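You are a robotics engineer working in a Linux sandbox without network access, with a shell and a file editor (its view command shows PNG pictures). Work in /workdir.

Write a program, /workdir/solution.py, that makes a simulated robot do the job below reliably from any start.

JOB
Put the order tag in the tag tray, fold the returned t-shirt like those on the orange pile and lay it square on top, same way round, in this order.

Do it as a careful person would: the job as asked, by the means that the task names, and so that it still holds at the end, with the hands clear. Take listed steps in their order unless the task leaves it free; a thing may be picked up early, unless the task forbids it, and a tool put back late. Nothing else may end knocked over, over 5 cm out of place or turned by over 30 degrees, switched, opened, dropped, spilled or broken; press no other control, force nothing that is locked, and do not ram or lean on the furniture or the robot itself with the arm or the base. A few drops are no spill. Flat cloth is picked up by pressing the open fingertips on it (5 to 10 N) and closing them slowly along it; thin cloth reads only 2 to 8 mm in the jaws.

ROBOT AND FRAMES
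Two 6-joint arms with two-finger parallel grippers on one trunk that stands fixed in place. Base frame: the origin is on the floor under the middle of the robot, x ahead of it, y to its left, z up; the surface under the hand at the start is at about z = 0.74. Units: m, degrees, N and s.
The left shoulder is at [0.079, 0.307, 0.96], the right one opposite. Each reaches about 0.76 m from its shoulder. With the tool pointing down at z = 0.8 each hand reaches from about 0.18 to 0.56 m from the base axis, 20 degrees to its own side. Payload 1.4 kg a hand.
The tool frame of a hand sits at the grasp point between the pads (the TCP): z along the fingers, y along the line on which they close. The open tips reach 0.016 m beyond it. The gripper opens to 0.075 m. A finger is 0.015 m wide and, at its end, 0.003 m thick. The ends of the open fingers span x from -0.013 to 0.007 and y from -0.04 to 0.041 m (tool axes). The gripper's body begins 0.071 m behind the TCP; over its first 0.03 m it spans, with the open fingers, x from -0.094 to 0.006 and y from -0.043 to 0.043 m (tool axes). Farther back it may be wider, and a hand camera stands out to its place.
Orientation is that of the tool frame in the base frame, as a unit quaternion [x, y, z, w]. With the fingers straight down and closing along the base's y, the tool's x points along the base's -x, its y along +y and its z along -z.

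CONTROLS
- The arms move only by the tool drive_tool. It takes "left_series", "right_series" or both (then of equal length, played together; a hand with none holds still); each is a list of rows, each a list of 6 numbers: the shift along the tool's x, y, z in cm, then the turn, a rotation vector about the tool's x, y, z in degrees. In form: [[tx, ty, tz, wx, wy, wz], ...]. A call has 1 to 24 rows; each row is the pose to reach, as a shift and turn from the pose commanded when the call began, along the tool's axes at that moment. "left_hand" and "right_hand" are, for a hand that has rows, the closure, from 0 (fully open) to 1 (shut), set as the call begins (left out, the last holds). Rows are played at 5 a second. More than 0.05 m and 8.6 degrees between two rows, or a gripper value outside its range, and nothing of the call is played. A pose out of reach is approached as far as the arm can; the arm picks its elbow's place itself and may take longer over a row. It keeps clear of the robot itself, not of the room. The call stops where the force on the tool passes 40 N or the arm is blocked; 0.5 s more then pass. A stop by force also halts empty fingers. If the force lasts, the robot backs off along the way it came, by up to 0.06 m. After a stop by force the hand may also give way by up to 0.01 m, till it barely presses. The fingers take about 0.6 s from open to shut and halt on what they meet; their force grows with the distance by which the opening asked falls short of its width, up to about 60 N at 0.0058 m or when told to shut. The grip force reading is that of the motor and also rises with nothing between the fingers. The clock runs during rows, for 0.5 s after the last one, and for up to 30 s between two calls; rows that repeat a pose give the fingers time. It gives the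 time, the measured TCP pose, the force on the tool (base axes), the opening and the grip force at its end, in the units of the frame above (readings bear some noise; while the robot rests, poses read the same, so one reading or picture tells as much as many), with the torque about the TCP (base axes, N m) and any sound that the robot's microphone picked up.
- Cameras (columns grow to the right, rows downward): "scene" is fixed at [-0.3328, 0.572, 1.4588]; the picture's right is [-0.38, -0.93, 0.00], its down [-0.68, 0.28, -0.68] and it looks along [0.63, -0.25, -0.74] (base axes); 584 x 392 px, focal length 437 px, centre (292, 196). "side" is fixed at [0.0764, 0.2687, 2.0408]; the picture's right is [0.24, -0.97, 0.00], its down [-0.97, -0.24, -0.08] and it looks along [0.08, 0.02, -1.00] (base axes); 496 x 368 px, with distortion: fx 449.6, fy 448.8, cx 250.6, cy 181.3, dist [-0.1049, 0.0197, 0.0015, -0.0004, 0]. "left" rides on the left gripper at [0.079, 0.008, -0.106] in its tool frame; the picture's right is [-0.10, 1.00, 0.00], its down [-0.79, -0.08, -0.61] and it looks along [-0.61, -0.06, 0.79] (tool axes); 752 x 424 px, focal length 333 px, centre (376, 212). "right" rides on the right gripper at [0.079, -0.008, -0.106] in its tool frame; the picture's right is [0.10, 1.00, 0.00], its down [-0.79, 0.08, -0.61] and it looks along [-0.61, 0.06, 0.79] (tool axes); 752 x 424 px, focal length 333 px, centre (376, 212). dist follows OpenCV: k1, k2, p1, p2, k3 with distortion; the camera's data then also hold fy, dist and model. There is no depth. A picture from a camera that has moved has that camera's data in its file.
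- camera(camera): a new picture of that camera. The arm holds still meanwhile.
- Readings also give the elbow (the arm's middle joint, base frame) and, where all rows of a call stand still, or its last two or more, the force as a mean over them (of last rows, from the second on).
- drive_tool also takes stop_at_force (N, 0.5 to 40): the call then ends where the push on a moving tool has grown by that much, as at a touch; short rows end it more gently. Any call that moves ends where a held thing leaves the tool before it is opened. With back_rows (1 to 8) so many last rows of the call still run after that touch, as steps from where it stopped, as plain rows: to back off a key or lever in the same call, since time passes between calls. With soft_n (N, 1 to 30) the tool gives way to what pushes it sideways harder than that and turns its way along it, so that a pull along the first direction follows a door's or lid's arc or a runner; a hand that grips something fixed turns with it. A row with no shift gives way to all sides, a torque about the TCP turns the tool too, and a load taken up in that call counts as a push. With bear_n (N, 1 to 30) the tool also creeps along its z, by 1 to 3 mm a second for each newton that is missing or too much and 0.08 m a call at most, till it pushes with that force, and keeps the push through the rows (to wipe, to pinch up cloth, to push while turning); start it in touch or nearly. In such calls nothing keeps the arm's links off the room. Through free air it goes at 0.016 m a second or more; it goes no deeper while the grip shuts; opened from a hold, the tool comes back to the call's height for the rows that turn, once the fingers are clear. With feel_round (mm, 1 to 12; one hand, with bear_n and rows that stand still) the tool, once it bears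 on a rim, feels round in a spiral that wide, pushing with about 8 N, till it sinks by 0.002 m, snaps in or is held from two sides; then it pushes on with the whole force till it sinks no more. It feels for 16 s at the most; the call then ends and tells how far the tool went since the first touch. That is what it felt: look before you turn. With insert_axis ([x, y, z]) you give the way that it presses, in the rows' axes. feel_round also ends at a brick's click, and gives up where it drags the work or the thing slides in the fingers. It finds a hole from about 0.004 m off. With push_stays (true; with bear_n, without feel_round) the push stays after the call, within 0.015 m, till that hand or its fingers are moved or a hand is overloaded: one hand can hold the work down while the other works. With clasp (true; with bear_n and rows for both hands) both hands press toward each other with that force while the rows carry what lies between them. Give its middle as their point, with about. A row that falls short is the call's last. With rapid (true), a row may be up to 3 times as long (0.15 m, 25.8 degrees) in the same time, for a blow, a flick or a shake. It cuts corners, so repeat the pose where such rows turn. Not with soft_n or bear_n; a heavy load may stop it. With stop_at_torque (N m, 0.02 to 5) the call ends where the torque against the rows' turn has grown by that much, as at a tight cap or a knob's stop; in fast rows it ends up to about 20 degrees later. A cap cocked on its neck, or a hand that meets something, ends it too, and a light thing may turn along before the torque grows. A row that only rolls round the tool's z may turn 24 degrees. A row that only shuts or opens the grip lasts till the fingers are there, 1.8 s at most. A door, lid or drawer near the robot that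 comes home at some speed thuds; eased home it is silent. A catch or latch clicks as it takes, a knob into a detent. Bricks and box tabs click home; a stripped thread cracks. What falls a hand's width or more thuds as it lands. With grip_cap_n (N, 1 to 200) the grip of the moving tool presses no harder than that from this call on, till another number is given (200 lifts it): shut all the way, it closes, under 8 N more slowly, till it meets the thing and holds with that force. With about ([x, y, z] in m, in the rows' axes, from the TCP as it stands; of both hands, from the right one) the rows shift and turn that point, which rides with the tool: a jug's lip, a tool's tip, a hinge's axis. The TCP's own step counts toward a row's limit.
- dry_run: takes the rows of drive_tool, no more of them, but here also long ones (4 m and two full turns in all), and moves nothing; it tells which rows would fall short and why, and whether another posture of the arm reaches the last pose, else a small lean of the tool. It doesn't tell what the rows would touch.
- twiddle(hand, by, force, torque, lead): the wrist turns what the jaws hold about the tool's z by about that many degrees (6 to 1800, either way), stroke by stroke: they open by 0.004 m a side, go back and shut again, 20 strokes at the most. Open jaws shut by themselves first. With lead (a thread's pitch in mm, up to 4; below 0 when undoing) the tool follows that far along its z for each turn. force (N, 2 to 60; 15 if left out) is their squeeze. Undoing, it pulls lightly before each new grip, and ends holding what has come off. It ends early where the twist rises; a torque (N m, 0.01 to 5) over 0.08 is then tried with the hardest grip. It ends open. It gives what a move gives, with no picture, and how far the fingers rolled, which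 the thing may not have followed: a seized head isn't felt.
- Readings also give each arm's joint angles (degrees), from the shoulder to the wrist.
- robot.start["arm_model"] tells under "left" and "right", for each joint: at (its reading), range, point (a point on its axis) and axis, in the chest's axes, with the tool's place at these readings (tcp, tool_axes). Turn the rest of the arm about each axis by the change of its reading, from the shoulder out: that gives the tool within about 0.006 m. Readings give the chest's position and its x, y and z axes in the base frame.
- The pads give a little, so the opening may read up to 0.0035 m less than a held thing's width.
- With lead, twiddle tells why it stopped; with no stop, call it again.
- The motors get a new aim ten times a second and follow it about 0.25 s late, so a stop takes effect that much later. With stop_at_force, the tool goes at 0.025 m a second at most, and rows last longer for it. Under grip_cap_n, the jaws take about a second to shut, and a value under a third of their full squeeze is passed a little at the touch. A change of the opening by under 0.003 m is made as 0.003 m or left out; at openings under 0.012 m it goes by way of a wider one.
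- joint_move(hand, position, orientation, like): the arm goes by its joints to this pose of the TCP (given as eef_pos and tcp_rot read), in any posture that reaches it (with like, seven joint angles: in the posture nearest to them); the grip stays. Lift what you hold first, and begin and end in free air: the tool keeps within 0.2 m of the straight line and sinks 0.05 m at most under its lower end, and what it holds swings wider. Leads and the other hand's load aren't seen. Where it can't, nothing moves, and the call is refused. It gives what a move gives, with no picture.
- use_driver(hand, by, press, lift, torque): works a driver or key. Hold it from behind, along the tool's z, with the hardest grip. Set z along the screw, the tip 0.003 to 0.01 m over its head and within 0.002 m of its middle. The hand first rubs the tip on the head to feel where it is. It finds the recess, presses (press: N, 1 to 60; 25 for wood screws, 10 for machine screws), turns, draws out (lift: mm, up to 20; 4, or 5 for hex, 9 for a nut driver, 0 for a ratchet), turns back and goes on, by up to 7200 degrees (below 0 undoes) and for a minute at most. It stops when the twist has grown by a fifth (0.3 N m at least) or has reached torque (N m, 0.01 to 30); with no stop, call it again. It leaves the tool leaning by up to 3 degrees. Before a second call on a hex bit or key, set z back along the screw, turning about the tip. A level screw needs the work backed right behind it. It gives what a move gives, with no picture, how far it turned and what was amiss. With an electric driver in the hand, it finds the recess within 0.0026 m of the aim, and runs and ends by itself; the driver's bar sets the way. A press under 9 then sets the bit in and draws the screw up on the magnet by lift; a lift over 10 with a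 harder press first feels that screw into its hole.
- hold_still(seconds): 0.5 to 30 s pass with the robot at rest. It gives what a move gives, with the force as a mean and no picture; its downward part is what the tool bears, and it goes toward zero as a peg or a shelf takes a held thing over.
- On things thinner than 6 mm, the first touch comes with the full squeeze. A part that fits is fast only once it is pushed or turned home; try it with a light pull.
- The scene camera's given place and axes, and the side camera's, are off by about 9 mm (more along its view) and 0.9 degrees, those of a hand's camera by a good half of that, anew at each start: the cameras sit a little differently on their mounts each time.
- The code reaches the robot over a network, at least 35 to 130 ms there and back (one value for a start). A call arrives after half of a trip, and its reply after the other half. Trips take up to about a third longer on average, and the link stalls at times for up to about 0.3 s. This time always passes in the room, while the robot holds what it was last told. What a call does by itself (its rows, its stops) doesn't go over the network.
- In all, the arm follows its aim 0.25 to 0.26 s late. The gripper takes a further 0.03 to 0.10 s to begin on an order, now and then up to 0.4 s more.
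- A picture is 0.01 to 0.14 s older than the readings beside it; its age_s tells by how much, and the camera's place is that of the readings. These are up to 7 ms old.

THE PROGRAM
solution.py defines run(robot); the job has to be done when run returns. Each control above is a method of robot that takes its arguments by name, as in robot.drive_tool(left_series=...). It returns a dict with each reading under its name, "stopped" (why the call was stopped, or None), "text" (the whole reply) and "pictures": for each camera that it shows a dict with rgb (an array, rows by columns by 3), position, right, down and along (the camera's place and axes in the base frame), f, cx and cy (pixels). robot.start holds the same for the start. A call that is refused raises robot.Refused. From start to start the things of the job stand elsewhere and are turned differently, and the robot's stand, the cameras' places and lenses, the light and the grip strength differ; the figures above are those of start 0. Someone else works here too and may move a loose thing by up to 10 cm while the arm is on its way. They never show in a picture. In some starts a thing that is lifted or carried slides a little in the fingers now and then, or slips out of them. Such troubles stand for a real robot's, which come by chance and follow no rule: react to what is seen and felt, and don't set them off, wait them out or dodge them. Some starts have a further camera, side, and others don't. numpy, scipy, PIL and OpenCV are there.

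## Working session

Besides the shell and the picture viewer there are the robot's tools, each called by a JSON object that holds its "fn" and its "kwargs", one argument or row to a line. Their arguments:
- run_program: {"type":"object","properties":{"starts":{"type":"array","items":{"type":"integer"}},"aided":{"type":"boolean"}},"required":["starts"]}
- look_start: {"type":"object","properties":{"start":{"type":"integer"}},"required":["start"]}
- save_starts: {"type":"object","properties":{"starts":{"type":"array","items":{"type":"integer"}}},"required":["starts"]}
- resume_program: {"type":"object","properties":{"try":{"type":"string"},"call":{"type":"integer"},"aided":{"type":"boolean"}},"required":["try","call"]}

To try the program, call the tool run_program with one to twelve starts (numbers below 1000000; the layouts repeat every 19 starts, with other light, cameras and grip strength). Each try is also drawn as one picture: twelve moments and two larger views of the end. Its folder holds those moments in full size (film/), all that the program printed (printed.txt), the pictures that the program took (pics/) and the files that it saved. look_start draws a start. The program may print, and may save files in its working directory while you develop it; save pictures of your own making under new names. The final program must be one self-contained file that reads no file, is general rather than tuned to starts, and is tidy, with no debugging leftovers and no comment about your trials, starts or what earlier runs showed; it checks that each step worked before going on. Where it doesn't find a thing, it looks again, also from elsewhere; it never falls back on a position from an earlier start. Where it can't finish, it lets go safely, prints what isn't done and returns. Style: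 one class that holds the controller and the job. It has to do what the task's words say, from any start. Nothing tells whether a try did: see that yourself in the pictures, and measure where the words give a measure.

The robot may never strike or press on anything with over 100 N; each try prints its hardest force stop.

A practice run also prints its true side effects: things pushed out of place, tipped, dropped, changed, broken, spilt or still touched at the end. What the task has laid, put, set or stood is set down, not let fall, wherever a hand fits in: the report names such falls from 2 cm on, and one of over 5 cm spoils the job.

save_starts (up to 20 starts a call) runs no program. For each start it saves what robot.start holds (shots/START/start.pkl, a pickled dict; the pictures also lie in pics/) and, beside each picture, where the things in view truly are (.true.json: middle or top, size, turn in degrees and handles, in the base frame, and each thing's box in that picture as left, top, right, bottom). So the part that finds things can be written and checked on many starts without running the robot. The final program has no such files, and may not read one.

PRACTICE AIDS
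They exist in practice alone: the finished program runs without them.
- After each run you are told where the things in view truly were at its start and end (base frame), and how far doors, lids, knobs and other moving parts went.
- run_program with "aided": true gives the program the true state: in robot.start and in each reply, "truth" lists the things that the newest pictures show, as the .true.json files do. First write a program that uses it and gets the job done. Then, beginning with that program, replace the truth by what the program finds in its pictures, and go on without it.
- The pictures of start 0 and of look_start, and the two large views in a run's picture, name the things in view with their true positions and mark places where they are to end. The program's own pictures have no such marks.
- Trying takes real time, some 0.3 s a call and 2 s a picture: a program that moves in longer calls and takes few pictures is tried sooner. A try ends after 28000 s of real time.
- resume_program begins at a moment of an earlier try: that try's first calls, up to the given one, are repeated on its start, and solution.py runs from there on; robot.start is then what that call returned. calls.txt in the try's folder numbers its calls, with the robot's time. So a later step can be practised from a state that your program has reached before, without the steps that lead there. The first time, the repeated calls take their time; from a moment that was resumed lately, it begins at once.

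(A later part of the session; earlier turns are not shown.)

```bash
cd /workdir; sed -n 232,335p src/d_cloth.py; cat src/z_dev.py; cat src/xl.py; cat src/x11.py src/x14.py src/s109.py
```

```text
        """Come down on what lies under the fingertips and bear on it."""
        self.move({hand: [(position + 0.014 * UP, axes)] for hand, (position, axes) in aims.items()}, 0.12)
        self.move({hand: [self.correct(hand, (position + 0.005 * UP, axes))] for hand, (position, axes) in aims.items()}, 0.1)
        light = list(aims)
        for _ in range(4):
            self.move({hand: [self.aimed(hand)] * 3 for hand in light}, bear_n=force)
            light = [hand for hand in light if self.reading[hand + '_wrist_force'][2] < 4]
            if not light:
                break

    def close_on_cloth(self, aims, force):
        """Bear on the cloth and shut the fingers."""
        self.holding.update(dict.fromkeys(aims, True))
        self.touch_down(aims, force)
        self.set_jaws(aims, 0.0, bear_n=force, grip_cap_n=60)

    def pinch(self, poses, shirt, opening=0.04, tries=3):
        """Pinch the cloth at a pose for each hand; the corrections of the aims, or None if one got none."""
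        if not self.hover({hand: self.lean(hand, position + 0.05 * UP, axes) for hand, (position, axes) in poses.items()}, opening):
            return None
        shifts = {hand: self.realign(hand, shirt, position[:2]) for hand, (position, _) in poses.items()}
        if max(map(np.linalg.norm, shifts.values())) > 0.035:
            return None
        for attempt in range(tries):
            aims = {}
            for hand, (position, axes) in poses.items():
                inward = shirt['middle'] - position[:2]
                # On a stretched arm, leaning fingers slide forward as they bear down, so they start a little short.
                short = np.interp(self.radius(hand, position), (0.35, 0.6), (0.0, 0.016)) * axes[:2, 2]
                aims[hand] = self.shifted(hand, (position, axes),
                                          shifts[hand] - short + 0.005 * attempt * inward / np.linalg.norm(inward))
            self.close_on_cloth(aims, 6 + attempt)
            poses = {hand: pose for hand, pose in poses.items() if not self.has_cloth(hand)}
            if not poses:
                return shifts
            self.move({hand: [(aims[hand][0] + 0.025 * UP, aims[hand][1])] for hand in poses}, 0.12)
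            self.set_jaws(poses, opening + 0.008 * (attempt + 1))
        return None

    def has_cloth(self, hand):
        return self.grip_width(hand) > 0.0008

    def let_go(self, hands, stroke=None, opening=0.025):
        """Open the fingers, stroke the pinched end flat if asked to, and draw them up till they shut on nothing."""
        self.set_jaws(hands, opening)
        if stroke:
            self.move(stroke, 0.1)
        self.holding.update(dict.fromkeys(hands, False))
        low = {hand: self.aimed(hand) for hand in hands}
        for attempt in range(1, 4):
            self.raise_hands(low, 0.07)
            self.set_jaws(low, 0.0)
            low = {hand: pose for hand, pose in low.items() if self.has_cloth(hand)}
            if not low:
                return
            self.move({hand: [pose] for hand, pose in low.items()}, 0.1)
            self.set_jaws(low, 0.05)
            self.move({hand: [self.leaned(hand, position - 0.03 * attempt * axes[:, 2], axes)]
                       for hand, (position, axes) in low.items()}, 0.1)
        self.raise_hands(low, 0.07)

    def set_down(self):
        """Lower whatever the hands hold, hanging cloth on a free part of the table, and let go."""
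        full = [hand for hand in HANDS if self.holding[hand] and self.has_cloth(hand)]
        hands = [hand for hand in full if self.aimed(hand)[0][2] > TABLE_Z + 0.16]
        for _ in range(3):
            if hands and self.arms_gap({hand: self.aimed(hand) for hand in HANDS}) < 0.04:
                self.step_apart()
        if len(hands) == 2:
            width = np.clip(self.hands_apart(), 0.22, 0.3)
            self.lay_out(width, self.plan_lay(width, 0.2, 0.12), 0.2)
        elif hands:
            hand = hands[0]
            self.let_go([self.other(hand)])
            self.rest([self.other(hand)])
            self.trail(hand, [])
        else:
            for hand in full:
                position, axes = self.aimed(hand)
                self.move({hand: [(self.point(position, min(position[2] - TABLE_Z, 0.025)), axes)]}, 0.1, stop_at_force=10)
        if any(self.holding.values()):
            self.let_go([hand for hand in HANDS if self.holding[hand]], opening=0.06)

    def pair(self, middle, facing, width, height):
        """Poses of both hands side by side, on a line across the direction that they face."""
        poses = {}
        for hand, side in zip(HANDS, (0.5, -0.5)):
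            spot = np.asarray(middle) + side * width * self.direction(facing + 90)
            roll = np.clip(0.7 * self.wrap(facing - self.azimuth(hand, spot)), -50, 50)
            poses[hand] = self.stance(hand, self.point(spot, height), roll)
        return poses

    def move_pair(self, steps, **options):
        poses = [pose for pose in (self.pair(*step) for step in steps) if all(pose.values())]
        return bool(poses) and self.move({hand: [pose[hand] for pose in poses] for hand in HANDS}, **options)

    # ----------------------------------------------------------------- spreading

    def hands_apart(self):
        return np.linalg.norm(self.actual('left')[0] - self.actual('right')[0])

    def hanging_place(self):
        """Where the hands hold the cloth up: ahead of the robot, well over the table."""
        spots = np.c_[np.full(41, 0.44), np.linspace(-0.2, 0.2, 41)]


import pickle, time, traceback
class Budget(Exception): pass
BUDGET=16; CALLS=1350
class Dev(ShirtFolder):
    def __init__(s, robot):
        super().__init__(robot); s.n=0; s.f=open('trace.txt','w'); s.lf=open('log.pkl','wb'); s.truth={}; s.keep(robot.start); s.t0=time.time()
        s.dump('start',None,{k:v for k,v in robot.start.items() if k!='pictures'},list(robot.start['pictures']))
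    def keep(s,r):
        for t in r.get('truth') or []:
            if t['name'].startswith('folded') and t['centre'][2]<0.785: continue
            s.truth[t['name']]=t
    def dump(s,*a): pickle.dump((s.n,)+a,s.lf); s.lf.flush()
    def say(s,*a): print(f"[{s.n}] t={s.reading['time_s']:.0f}/{time.time()-s.t0:.0f}",*[np.round(x,3) if isinstance(x,(np.ndarray,float)) else x for x in a],file=s.f,flush=True)
    def call(s,control,**k):
        if s.n>CALLS: raise Budget()
        r=super().call(control,**k); s.n+=1; s.keep(r); s.lastreply=r
        d={a:b for a,b in r.items() if a not in('pictures','text')}
        if control=='camera':
            p=dict(r['pictures'][k['camera']]); p['rgb']=cv2.imencode('.jpg',p['rgb'][:,:,::-1],[1,96,cv2.IMWRITE_JPEG_SAMPLING_FACTOR,cv2.IMWRITE_JPEG_SAMPLING_FACTOR_444])[1]; d['pictures']={k['camera']:p}
        s.dump(control,k,d,dict(s.command))
        if r.get('stopped'): s.say('STOP',r['stopped'])
        return r
    def keep_track(s,hand,*a):
        c=s.command[hand]; ok=super().keep_track(hand,*a)
        if not ok: s.say('SHORT',hand,'cmd',c[0],'read',s.read_pose(hand)[0],s.angle_between(c[1],s.read_pose(hand)[1]),s.reading[hand+'_wrist_force'])
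        return ok
    def data(s,tag,d): s.dump('data',tag,d,None)
    def watch(s,*a,**k):
        sh=super().watch(*a,**k); s.record(sh); return sh
    def record(s,sh,**k):
        t=s.truth.get('returned t-shirt',{}); s.data('shirt',dict(outline=sh['outline'],print=sh['print'],truth=t,views=[v['n'] for v in sh['views']],**k)); s.say('shirt area',sh['area'],'open',t.get('lies_open'))
    def shoot(s,c):
        v=super().shoot(c); v['n']=s.n; return v
    def realign(s,h,*a):
        r=super().realign(h,*a); s.ra[h]=r; return r
    ra={}
    def pinch(s,poses,*a,**k):
        ok=super().pinch(poses,*a,**k); s.data('pinch',{h:p[0]+0.015*p[1][:,2] for h,p in poses.items()})
        for h,p in poses.items(): s.say('pinch',h,p[0][:2],'shift',np.round(s.ra[h]*1000),'miss',np.round((s.actual(h)[0]-p[0]-np.r_[s.ra[h],0])*1000),'tilt',round(np.degrees(np.arccos(-p[1][2,2]))),'w',s.grip_width(h))
        return ok
    def set_jaws(s,hands,opening,**k):
        r=super().set_jaws(hands,opening,**k)
        if 'bear_n' in k and not all(map(s.has_cloth,hands)): s.say('EMPTY',[h for h in hands if not s.has_cloth(h)])
        return r
    def judge(s):
        if 'returned t-shirt' not in s.truth: return
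        t=s.truth['returned t-shirt']; p=s.truth['folded orange t-shirt']; p=(*p['centre'][:2],p['yaw']+90); L=lambda x:np.round(1000*s.to_local(p,x)).astype(int).tolist()
        s.say('JUDGE corners',L(t['corners']),'neck',L(t['neck']),'own',L(t['own_corners']),'z',[round(1000*(c[2]-.802)) for c in t['own_corners']+[t['neck']]],'top',round(t['top_z']-.802,3))
    def piles(s):
        T=sorted([t for t in s.lastreply.get('truth') or [] if t['name'].startswith('folded')],key=lambda t:-t['centre'][2]); T=[(*t['centre'][:2],t['yaw']+90) for t in T]
        return T and (np.round(T[0],3), [np.round(np.r_[1000*s.to_local(T[0],t[:2]),t[2]-T[0][2]]).tolist() for t in T[1:]])
    def track_pile(s,*a,**k):
        g=s.places['pile']; V=super().track_pile(*a,**k); s.say('pile guess',g,'seen',s.places['pile'],*s.piles()); return V
    def bear_down(s,h,*a):
        r=super().bear_down(h,*a); s.fs.append(round(s.reading[h+'_wrist_force'][2])); return r
    def drag_pile(s,h,way,*a):
        s.fs=[]; super().drag_pile(h,way,*a); s.say('drag',h,way[0][0],way[-1][0],'tilt',[round(np.degrees(np.arccos(-p[1][2,2]))) for p in way],s.fs)
    def lay_out(s,*a):
        s.say('lay',*a); s.nl+=1; return super().lay_out(*a)
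    nl=0
    def plan_grasp(s,*a):
        if s.nl>=BUDGET: raise Budget()
        g=super().plan_grasp(*a); s.say('grasp',g and g[0]); return g
    def lift_and_stretch(s,*a):
        w=super().lift_and_stretch(*a); s.say('width',w); return w
    def fetch(s,*a): s.say('fetch'); s.nl+=1; return super().fetch(*a)
    def set_down(s): s.say('SETDOWN',s.holding); return super().set_down()
    def spread(s,*a):
        r=super().spread(*a); s.state('flat'); s.say('FLAT',r[1]); return r
    def fold_sides(s,*a):
        r=super().fold_sides(*a); s.state('strip'); s.say('STRIP'); return r
    def is_neat(s,sh,pk):
        r=super().is_neat(sh,pk); sun=s.read_print(sh['views'],s.place_in(pk,PILE_SUN),0.02); s.state('packet')
        s.say('PACKET',r,pk,'out',np.percentile(s.outside(pk,sh['outline']),98),'sun',None if sun is None else np.r_[s.to_local(pk,sun),sun[2]-pk[2]]); return r
    def slide_tray(s,g):
        s.say('tray from',s.places['tray'],'to',g); r=super().slide_tray(g); t=s.truth.get('tag tray',{}); s.say('TRAY',r,s.places['tray'],t.get('centre'),t.get('yaw')); s.state('tray'); return r
    def slide_pile(s,g,*a):
        s.say('pile to',g); r=super().slide_pile(g,*a); s.say('SLID',r,s.places['pile']-g); s.state('slid')
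        if not a: s.data('snap',[v['n'] for v in s.view_pile(None)]); s.judge()
        return r
    def inspect_pile(s):
        r=super().inspect_pile(); s.say('INSPECT',r,s.sun); s.state('laid'); s.judge(); s.say(*s.piles()); return r
    def persist(s,step,tries):
        def logged():
            s.say('STEP',step.__name__)
            try: step()
            except Exception as e: s.say('FAILED',traceback.format_exc()[-700:] if not isinstance(e,RuntimeError) else repr(e)); raise
            s.state(step.__name__)
        logged.__name__=step.__name__
        return super().persist(logged,tries)
    def state(s,tag): s.dump('state',tag,{k:v for k,v in s.__dict__.items() if k in('errors','places','table','truth','holding','homes','sun','sizes','fixtures','casts')},None)
def run(robot):
    s=Dev(robot)
    try: main(s)
    except Exception: s.say(traceback.format_exc())
    s.state('end'); s.say('end')
def restore(s,errors,places,table,casts=None):
    s.casts=casts or dict.fromkeys(errors,(0,0))
    s.errors={k:np.array(v) for k,v in errors.items()}; s.places={k:np.array(v) for k,v in places.items()}; s.table=np.array(table)
    s.fixed_cameras=[k for k in errors if k not in HANDS]; s.fixtures=[*ROBOT_PARTS,s.wall()]; s.state('restored')
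def chart_of(s,outline):
    grid=s.grid((-0.1,-0.9),(1.0,0.8),CELL); o=np.array(outline); ij=np.round((o-grid[0,0])/CELL).astype('i4')
    mask=cv2.fillPoly(np.zeros(grid.shape[:2],'u1'),[ij[:,::-1].copy()],1)>0
    return {'grid':grid,'mask':mask,'points':grid[mask],'print':np.zeros((0,2)),'views':[],'outline':o,'middle':grid[mask].mean(0),'area':mask.sum()*CELL**2,'height':0.005}
def strip_place(s,sh):
    o=sh['outline']; mid=o.mean(0); ax=np.linalg.svd(o-mid)[2][0]; ax*=-np.sign(ax[0])
    return s.fit(sh,STRIP,np.r_[mid-0.21*ax,s.bearing(ax)])
def snap(s,pl,tag,cams=('left',)):
    for c in cams: s.call('camera',camera=c)
    t=s.truth.get('returned t-shirt'); F=lambda p:np.round(1000*s.to_local(pl,p)).astype(int).tolist()
    tips=[s.actual(h)[0]+0.015*s.actual(h)[1][:,2] for h in HANDS]
    print(tag,s.n,'tips',[F(p)+[round(1000*(p[2]-.74))] for p in tips],'w',[round(1e4*s.grip_width(h)) for h in HANDS],'f',[round(s.reading[h+'_wrist_force'][2]) for h in HANDS],
          t and ('neck',F(t['neck']),round(1000*(t['neck'][2]-.74)),'box',sorted(p[0] for p in F(t['corners'])),'top',round(1000*(t['top_z']-.74))))
def half(s,sh,pl,inset=.018,margin=.019,opening=.03,force=6,pre=0,span=.422,wide=1.13,splay=15,angle=45,rest=.025,stroke=.03,rel=.02,staged=False,arch=.3,cams=('left',),fold=True,look=True,tries=3):
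    spots=s.corner_spots(sh,pl,inset,margin); onward=pl[2]+180
    goals={h:s.to_base(pl,s.to_local(pl,p)*[-1,wide]+[span,0]) for h,p in spots.items()}
    shares,lifts=np.array([0,0.04,0.2,0.4,0.6,0.8,1]),arch*np.array([0,0.22,0.66,1,1,0.6,0]); tips={}
    for h,spot in spots.items():
        run,low=goals[h]-spot,rest+angle/6000
        tips[h]=[s.point(spot+a*run,l*np.linalg.norm(run)+a*low) for a,l in zip(shares,lifts)]+[s.point(goals[h]+stroke*s.direction(onward+SIDES[h]*splay),low)]
    T=lambda a:s.turn(2,onward)@s.turn(1,a)@s.turn(2,-onward)
    ways=s.plan_hold(tips,[T(a*angle) for a in (*shares,1)],onward+90)
    poses={h:s.holding_at(h,tips[h][0],T(-pre)@ways[h][0][1]) for h in HANDS}
    def close(aims,f):
        s.holding.update(dict.fromkeys(aims,True)); s.touch_down(aims,force); snap(s,pl,"touch",())
        if staged:
            s.set_jaws(aims,staged,bear_n=force,grip_cap_n=60); s.move({h:[s.aimed(h)]*3 for h in aims},bear_n=force); snap(s,pl,'half',cams)
        s.set_jaws(aims,0.0,bear_n=force,grip_cap_n=60); snap(s,pl,"shut",())
    s.close_on_cloth=close
    shifts=s.pinch(poses,sh,opening,tries)
    if not shifts or not fold: return
    ways={h:[(p+np.r_[np.clip(shifts[h],-.008,.008),0],a) for p,a in w] for h,w in ways.items()}
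    s.move({h:w[1:-1] for h,w in ways.items()},0.15); snap(s,pl,'over',cams)
    s.set_jaws(HANDS,rel); snap(s,pl,'open',cams)
    s.move({h:w[-1:] for h,w in ways.items()},0.1); snap(s,pl,'stroked',cams)
    s.holding.update(dict.fromkeys(HANDS,False)); s.raise_hands(HANDS,0.07); snap(s,pl,'raised',cams)
    s.set_jaws(HANDS,0.0)
    if look:
        s.rest(); snap(s,pl,'rest',['scene']); 
        s.peek('left',s.lookout('left',s.to_base(pl,(.08,0)),12,.2))
def main(s): s.work()
def main(s):
    restore(s,*STATE); sh=chart_of(s,OUTLINE); pl=strip_place(s,sh)
    half(s,sh,pl,inset=.024,arch=.19,span=.416,cams=('left','right'))
STATE= ({'left': [0.2134, -0.1991, 0.1809, -0.005, -0.0017, 0.006, 0.0428, 0.9223, 1.0216, 1.2566, -0.7788, -2.3962, 0.0083, -0.0059, -0.0051, -0.1156, -1.2599], 'right': [0.4774, 0.0138, 0.0093, 0.0101, -0.0038, -0.0125, -0.5146, 0.832, 0.0131, 0.0422, 1.6212, 0.9502, -0.0038, -0.0172, 0.0049, -0.2647, -0.7114], 'scene': [0.4582, -0.1189, -0.4871, -0.0053, 0.0209, 0.0023, 0.0, 0.0, 0.0, 0.0, 0.0, 0.0, 0.0, 0.0, 0.0, 0.0, 0.0], 'side': [-0.7029, -0.1319, -0.2774, 0.0007, 0.0025, 0.0146, 0.0, 0.0, 0.0, 0.0, 0.0, 0.0, 0.0, 0.0, 0.0, 0.0, 0.0]}, {'tray': [0.5259, 0.3998, 90.0032], 'tag': [0.5374, 0.4012, -2.4173], 'pile': [0.4194, -0.4818, 24.3156]}, [0.5772, -0.1635, -0.0692, 0.7017, 1.3147], {'scene': [-0.04600000008940697, -0.023000000044703484], 'right': [0.006000000052154064, -0.017999999225139618], 'left': [-0.02500000037252903, 0.0010000000474974513], 'side': [-0.020999999716877937, -0.04800000041723251]})
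OUTLINE= [[0.225, 0.0475], [0.2275, 0.045], [0.23, 0.0425], [0.23, 0.04], [0.2325, 0.0375], [0.2325, 0.035], [0.235, 0.0325], [0.235, 0.03], [0.235, 0.0275], [0.235, 0.025], [0.235, 0.0225], [0.2375, 0.02], [0.2375, 0.0175], [0.2375, 0.015], [0.2375, 0.0125], [0.2375, 0.01], [0.2375, 0.0075], [0.2375, 0.005], [0.2375, 0.0025], [0.2375, -0.0], [0.2375, -0.0025], [0.2375, -0.005], [0.2375, -0.0075], [0.2375, -0.01], [0.2375, -0.0125], [0.2375, -0.015], [0.2375, -0.0175], [0.2375, -0.02], [0.2375, -0.0225], [0.235, -0.025], [0.235, -0.0275], [0.235, -0.03], [0.235, -0.0325], [0.235, -0.035], [0.2325, -0.0375], [0.2325, -0.04], [0.23, -0.0425], [0.23, -0.045], [0.2325, -0.0475], [0.235, -0.05], [0.2375, -0.0525], [0.24, -0.055], [0.2425, -0.0575], [0.245, -0.06], [0.245, -0.0625], [0.2475, -0.065], [0.25, -0.065], [0.2525, -0.065], [0.255, -0.0675], [0.2575, -0.0675], [0.26, -0.0675], [0.2625, -0.0675], [0.265, -0.07], [0.2675, -0.07], [0.27, -0.07], [0.2725, -0.07], [0.275, -0.07], [0.2775, -0.07], [0.28, -0.07], [0.2825, -0.07], [0.285, -0.07], [0.2875, -0.07], [0.29, -0.07], [0.2925, -0.07], [0.295, -0.07], [0.2975, -0.0725], [0.3, -0.0725], [0.3025, -0.0725], [0.305, -0.0725], [0.3075, -0.0725], [0.31, -0.0725], [0.3125, -0.0725], [0.315, -0.0725], [0.3175, -0.0725], [0.32, -0.0725], [0.3225, -0.0725], [0.325, -0.0725], [0.3275, -0.0725], [0.33, -0.0725], [0.3325, -0.0725], [0.335, -0.0725], [0.3375, -0.0725], [0.34, -0.0725], [0.3425, -0.0725], [0.345, -0.0725], [0.3475, -0.0725], [0.35, -0.0725], [0.3525, -0.0725], [0.355, -0.0725], [0.3575, -0.0725], [0.36, -0.07], [0.3625, -0.07], [0.365, -0.07], [0.3675, -0.0725], [0.37, -0.0725], [0.3725, -0.0725], [0.375, -0.0725], [0.3775, -0.0725], [0.38, -0.0725], [0.3825, -0.0725], [0.385, -0.0725], [0.3875, -0.0725], [0.39, -0.0725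], [0.3925, -0.0725], [0.395, -0.0725], [0.3975, -0.0725], [0.4, -0.0725], [0.4025, -0.0725], [0.405, -0.0725], [0.4075, -0.0725], [0.41, -0.0725], [0.4125, -0.0725], [0.415, -0.0725], [0.4175, -0.0725], [0.42, -0.0725], [0.4225, -0.0725], [0.425, -0.0725], [0.4275, -0.0725], [0.43, -0.0725], [0.4325, -0.0725], [0.435, -0.0725], [0.4375, -0.0725], [0.44, -0.0725], [0.4425, -0.0725], [0.445, -0.075], [0.4475, -0.075], [0.45, -0.075], [0.4525, -0.075], [0.455, -0.075], [0.4575, -0.075], [0.46, -0.075], [0.4625, -0.075], [0.465, -0.075], [0.4675, -0.075], [0.47, -0.075], [0.4725, -0.075], [0.475, -0.075], [0.4775, -0.075], [0.48, -0.075], [0.4825, -0.075], [0.485, -0.0775], [0.4875, -0.0775], [0.49, -0.0775], [0.4925, -0.0775], [0.495, -0.0775], [0.4975, -0.0775], [0.5, -0.0775], [0.5025, -0.0775], [0.505, -0.0775], [0.5075, -0.0775], [0.51, -0.0775], [0.5125, -0.0775], [0.515, -0.0775], [0.5175, -0.0775], [0.52, -0.0775], [0.5225, -0.0775], [0.525, -0.0775], [0.5275, -0.0775], [0.53, -0.0775], [0.5325, -0.0775], [0.535, -0.0775], [0.5375, -0.0775], [0.54, -0.0775], [0.5425, -0.0775], [0.545, -0.0775], [0.5475, -0.0775], [0.55, -0.0775], [0.5525, -0.0775], [0.555, -0.0775], [0.5575, -0.0775], [0.56, -0.0775], [0.5625, -0.0775], [0.565, -0.0775], [0.5675, -0.0775], [0.57, -0.0775], [0.5725, -0.0775], [0.575, -0.0775], [0.5775, -0.0775], [0.58, -0.0775], [0.5825, -0.0775], [0.585, -0.0775], [0.5875, -0.0775], [0.59, -0.0775], [0.5925, -0.0775], [0.595, -0.0775], [0.5975, -0.0775], [0.6, -0.0775], [0.6025, -0.0775], [0.605, -0.0775], [0.6075, -0.0775], [0.61, -0.0775], [0.6125, -0.0775], [0.615, -0.0775], [0.6175, -0.0775], [0.62, -0.0775], [0.6225, -0.0775], [0.625, -0.0775], [0.6275, -0.0775], [0.63, -0.08], [0.6325, -0.08], [0.635, -0.08], [0.6375, -0.08], [0.64, -0.08], [0.6425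, -0.0775], [0.645, -0.0775], [0.6475, -0.0775], [0.65, -0.0775], [0.6525, -0.0775], [0.655, -0.0775], [0.6575, -0.0775], [0.66, -0.0775], [0.6625, -0.0775], [0.665, -0.0775], [0.6675, -0.0775], [0.67, -0.075], [0.67, -0.0725], [0.6725, -0.07], [0.6725, -0.0675], [0.6725, -0.065], [0.675, -0.0625], [0.6725, -0.06], [0.675, -0.0575], [0.675, -0.055], [0.675, -0.0525], [0.675, -0.05], [0.675, -0.0475], [0.675, -0.045], [0.675, -0.0425], [0.675, -0.04], [0.6775, -0.0375], [0.6775, -0.035], [0.675, -0.0325], [0.675, -0.03], [0.675, -0.0275], [0.675, -0.025], [0.6775, -0.0225], [0.6775, -0.02], [0.675, -0.0175], [0.675, -0.015], [0.6725, -0.0125], [0.67, -0.01], [0.67, -0.0075], [0.6675, -0.005], [0.6675, -0.0025], [0.665, -0.0], [0.665, 0.0025], [0.665, 0.005], [0.665, 0.0075], [0.665, 0.01], [0.665, 0.0125], [0.665, 0.015], [0.665, 0.0175], [0.665, 0.02], [0.665, 0.0225], [0.6625, 0.025], [0.665, 0.0275], [0.665, 0.03], [0.6625, 0.0325], [0.6625, 0.035], [0.6625, 0.0375], [0.6625, 0.04], [0.6625, 0.0425], [0.6625, 0.045], [0.6625, 0.0475], [0.6625, 0.05], [0.6625, 0.0525], [0.6625, 0.055], [0.6625, 0.0575], [0.6625, 0.06], [0.6625, 0.0625], [0.6625, 0.065], [0.6625, 0.0675], [0.6625, 0.07], [0.6625, 0.0725], [0.6625, 0.075], [0.66, 0.0775], [0.66, 0.08], [0.6575, 0.0825], [0.655, 0.0825], [0.6525, 0.0825], [0.65, 0.085], [0.6475, 0.085], [0.645, 0.085], [0.6425, 0.085], [0.64, 0.085], [0.6375, 0.0875], [0.635, 0.0875], [0.6325, 0.0875], [0.63, 0.09], [0.6275, 0.09], [0.625, 0.09], [0.6225, 0.09], [0.62, 0.09], [0.6175, 0.09], [0.615, 0.09], [0.6125, 0.09], [0.61, 0.09], [0.6075, 0.09], [0.605, 0.09], [0.6025, 0.09], [0.6, 0.09], [0.5975, 0.09], [0.595, 0.09], [0.5925, 0.09], [0.59, 0.0925], [0.5875, 0.0925], [0.585, 0.0925], [0.5825, 0.0925], [0.58, 0.0925], [0.5775, 0.0925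], [0.575, 0.0925], [0.5725, 0.0925], [0.57, 0.0925], [0.5675, 0.0925], [0.565, 0.0925], [0.5625, 0.0925], [0.56, 0.095], [0.5575, 0.095], [0.555, 0.095], [0.5525, 0.095], [0.55, 0.095], [0.5475, 0.095], [0.545, 0.095], [0.5425, 0.095], [0.54, 0.0975], [0.5375, 0.0975], [0.535, 0.0975], [0.5325, 0.0975], [0.53, 0.0975], [0.5275, 0.0975], [0.525, 0.0975], [0.5225, 0.1], [0.52, 0.1], [0.5175, 0.1], [0.515, 0.1], [0.5125, 0.1], [0.51, 0.1], [0.5075, 0.1], [0.505, 0.1], [0.5025, 0.1], [0.5, 0.1], [0.4975, 0.1], [0.495, 0.1], [0.4925, 0.1], [0.49, 0.1], [0.4875, 0.1025], [0.485, 0.1025], [0.4825, 0.1025], [0.48, 0.1025], [0.4775, 0.1025], [0.475, 0.1025], [0.4725, 0.1025], [0.47, 0.1025], [0.4675, 0.1025], [0.465, 0.1025], [0.4625, 0.1025], [0.46, 0.1025], [0.4575, 0.1025], [0.455, 0.1025], [0.4525, 0.1025], [0.45, 0.1025], [0.4475, 0.1025], [0.445, 0.1025], [0.4425, 0.1025], [0.44, 0.1025], [0.4375, 0.1025], [0.435, 0.1025], [0.4325, 0.1025], [0.43, 0.1025], [0.4275, 0.1025], [0.425, 0.1025], [0.4225, 0.1025], [0.42, 0.1025], [0.4175, 0.1025], [0.415, 0.1025], [0.4125, 0.1025], [0.41, 0.1025], [0.4075, 0.1025], [0.405, 0.1025], [0.4025, 0.1025], [0.4, 0.1025], [0.3975, 0.1025], [0.395, 0.1025], [0.3925, 0.1025], [0.39, 0.1025], [0.3875, 0.1025], [0.385, 0.1025], [0.3825, 0.1025], [0.38, 0.105], [0.3775, 0.105], [0.375, 0.105], [0.3725, 0.105], [0.37, 0.105], [0.3675, 0.105], [0.365, 0.105], [0.3625, 0.105], [0.36, 0.105], [0.3575, 0.105], [0.355, 0.1075], [0.3525, 0.1075], [0.35, 0.1075], [0.3475, 0.1075], [0.345, 0.1075], [0.3425, 0.1075], [0.34, 0.1075], [0.3375, 0.1075], [0.335, 0.1075], [0.3325, 0.1075], [0.33, 0.1075], [0.3275, 0.1075], [0.325, 0.1075], [0.3225, 0.1075], [0.32, 0.1075], [0.3175, 0.1075], [0.315, 0.11], [0.3125, 0.11], [0.31, 0.11], [0.3075, 0.11], [0.305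, 0.1125], [0.3025, 0.1125], [0.3, 0.1125], [0.2975, 0.1125], [0.295, 0.1125], [0.2925, 0.1125], [0.29, 0.115], [0.2875, 0.115], [0.285, 0.115], [0.2825, 0.115], [0.28, 0.1175], [0.2775, 0.1175], [0.275, 0.1175], [0.2725, 0.1175], [0.27, 0.1175], [0.2675, 0.12], [0.265, 0.12], [0.2625, 0.1175], [0.26, 0.1175], [0.2575, 0.115], [0.2575, 0.1125], [0.255, 0.11], [0.255, 0.1075], [0.2525, 0.105], [0.25, 0.1025], [0.25, 0.1], [0.2475, 0.0975], [0.245, 0.095], [0.245, 0.0925], [0.2425, 0.09], [0.2425, 0.0875], [0.24, 0.085], [0.2375, 0.0825], [0.2375, 0.08], [0.235, 0.0775], [0.235, 0.075], [0.2325, 0.0725], [0.23, 0.07], [0.23, 0.0675], [0.2275, 0.065], [0.225, 0.0625], [0.225, 0.06], [0.225, 0.0575], [0.225, 0.055], [0.225, 0.0525], [0.225, 0.05]]
```

```bash
cd /workdir; cat dev/sub.py dev/cutter.py dev/last.sh; cat tmp/t100.py tmp/t93.py
```

```text
def sub(f,a,b,n=1):
    f='/workdir/src/'+f; s=open(f).read(); assert a in s,(f,a); open(f,'w').write(s.replace(a,b) if n==0 else s.replace(a,b,n))
import re
def cut(f,name,new):
    f='/workdir/src/'+f; s=open(f).read()
    m=re.search(r'    def %s\(.*?(?=\n    def |\n    @|\n    # ---|\Z)'%name,s,re.S); assert m,name
    open(f,'w').write(s[:m.start()]+new.strip('\n')+'\n'+s[m.end():])
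#!/bin/bash
cd /workdir; date; d=$(ls -d runs/* | tail -1); echo $d; grep -v "^$" $d/trace.txt | cut -c1-200 | grep -v "end$"
cd dev; OMP_NUM_THREADS=1 python - $d <<'P'
from rep import *
L=Log('/workdir/'+sys.argv[1],-1); T=[]
for c in('left','right','scene'):
  for n in L.shots[2:]:
    if L.by[n][2]['camera']==c:
        im=L.view(n)['rgb'][:,:,::-1]; im=np.ascontiguousarray(im[:,100:652] if c!='scene' else im[:,:552]); T.append(cv2.putText(im,f'{c} {n}',(5,20),0,.7,(0,255,255),2))
save(T,4,.75)
P
import sys,time; sys.path.insert(0,'/workdir/dev')
from rep import *
for r,n in(('042_start109',465),('042_start106',274),('042_start95',967),('042_start96',438),('042_start104',316)):
    L=Log('/workdir/runs/'+r,-1); b=L.b; L.use([i for i,s in enumerate(L.states) if s[0]==n][0])
    sh=M.chart_of(b,[x for k,t,x in L.data if t=='shirt' and k<=n][-1]['outline']); pl=M.strip_place(b,sh)
    def fo(ways,*a):
        for h,w in ways.items():
            R=b.turn(2,-(pl[2]+180)); print(' ',h,'y0',np.round(R@w[0][1][:,1],1),'z0',np.round(R@w[0][1][:,2],1),'free',[np.round(R@p[1]@w[0][1].T@R.T@[-1,0,0],1).tolist() for p in w[3:]],'steps',[round(b.angle_between(p[1],q[1])) for p,q in zip(w,w[1:])])
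        print('  gap',b.least_gap(ways))
    b.fold_over=fo; t=time.time(); print(r); b.fold_half(sh,pl,0); print(time.time()-t)
import sys; sys.path.insert(0,'/workdir/tmp')
from t30 import *
for n in map(int,sys.argv[1:]):
    setup(n); b.homes={}; t=time.time()
    (be,end),(wo,free)=b.plan_final_lay(['pile']),b.plan_final_lay([]); cr=wo>be+.02
    b.places['tray']=b.parking_place('tray',free if cr else end)
    if cr: b.places['pile']=b.parking_place('pile',free)
    r,end=b.plan_final_lay(); print(n,'crowded' if cr else '',round(r,3),end,chain(end),round(time.time()-t),flush=True)
```

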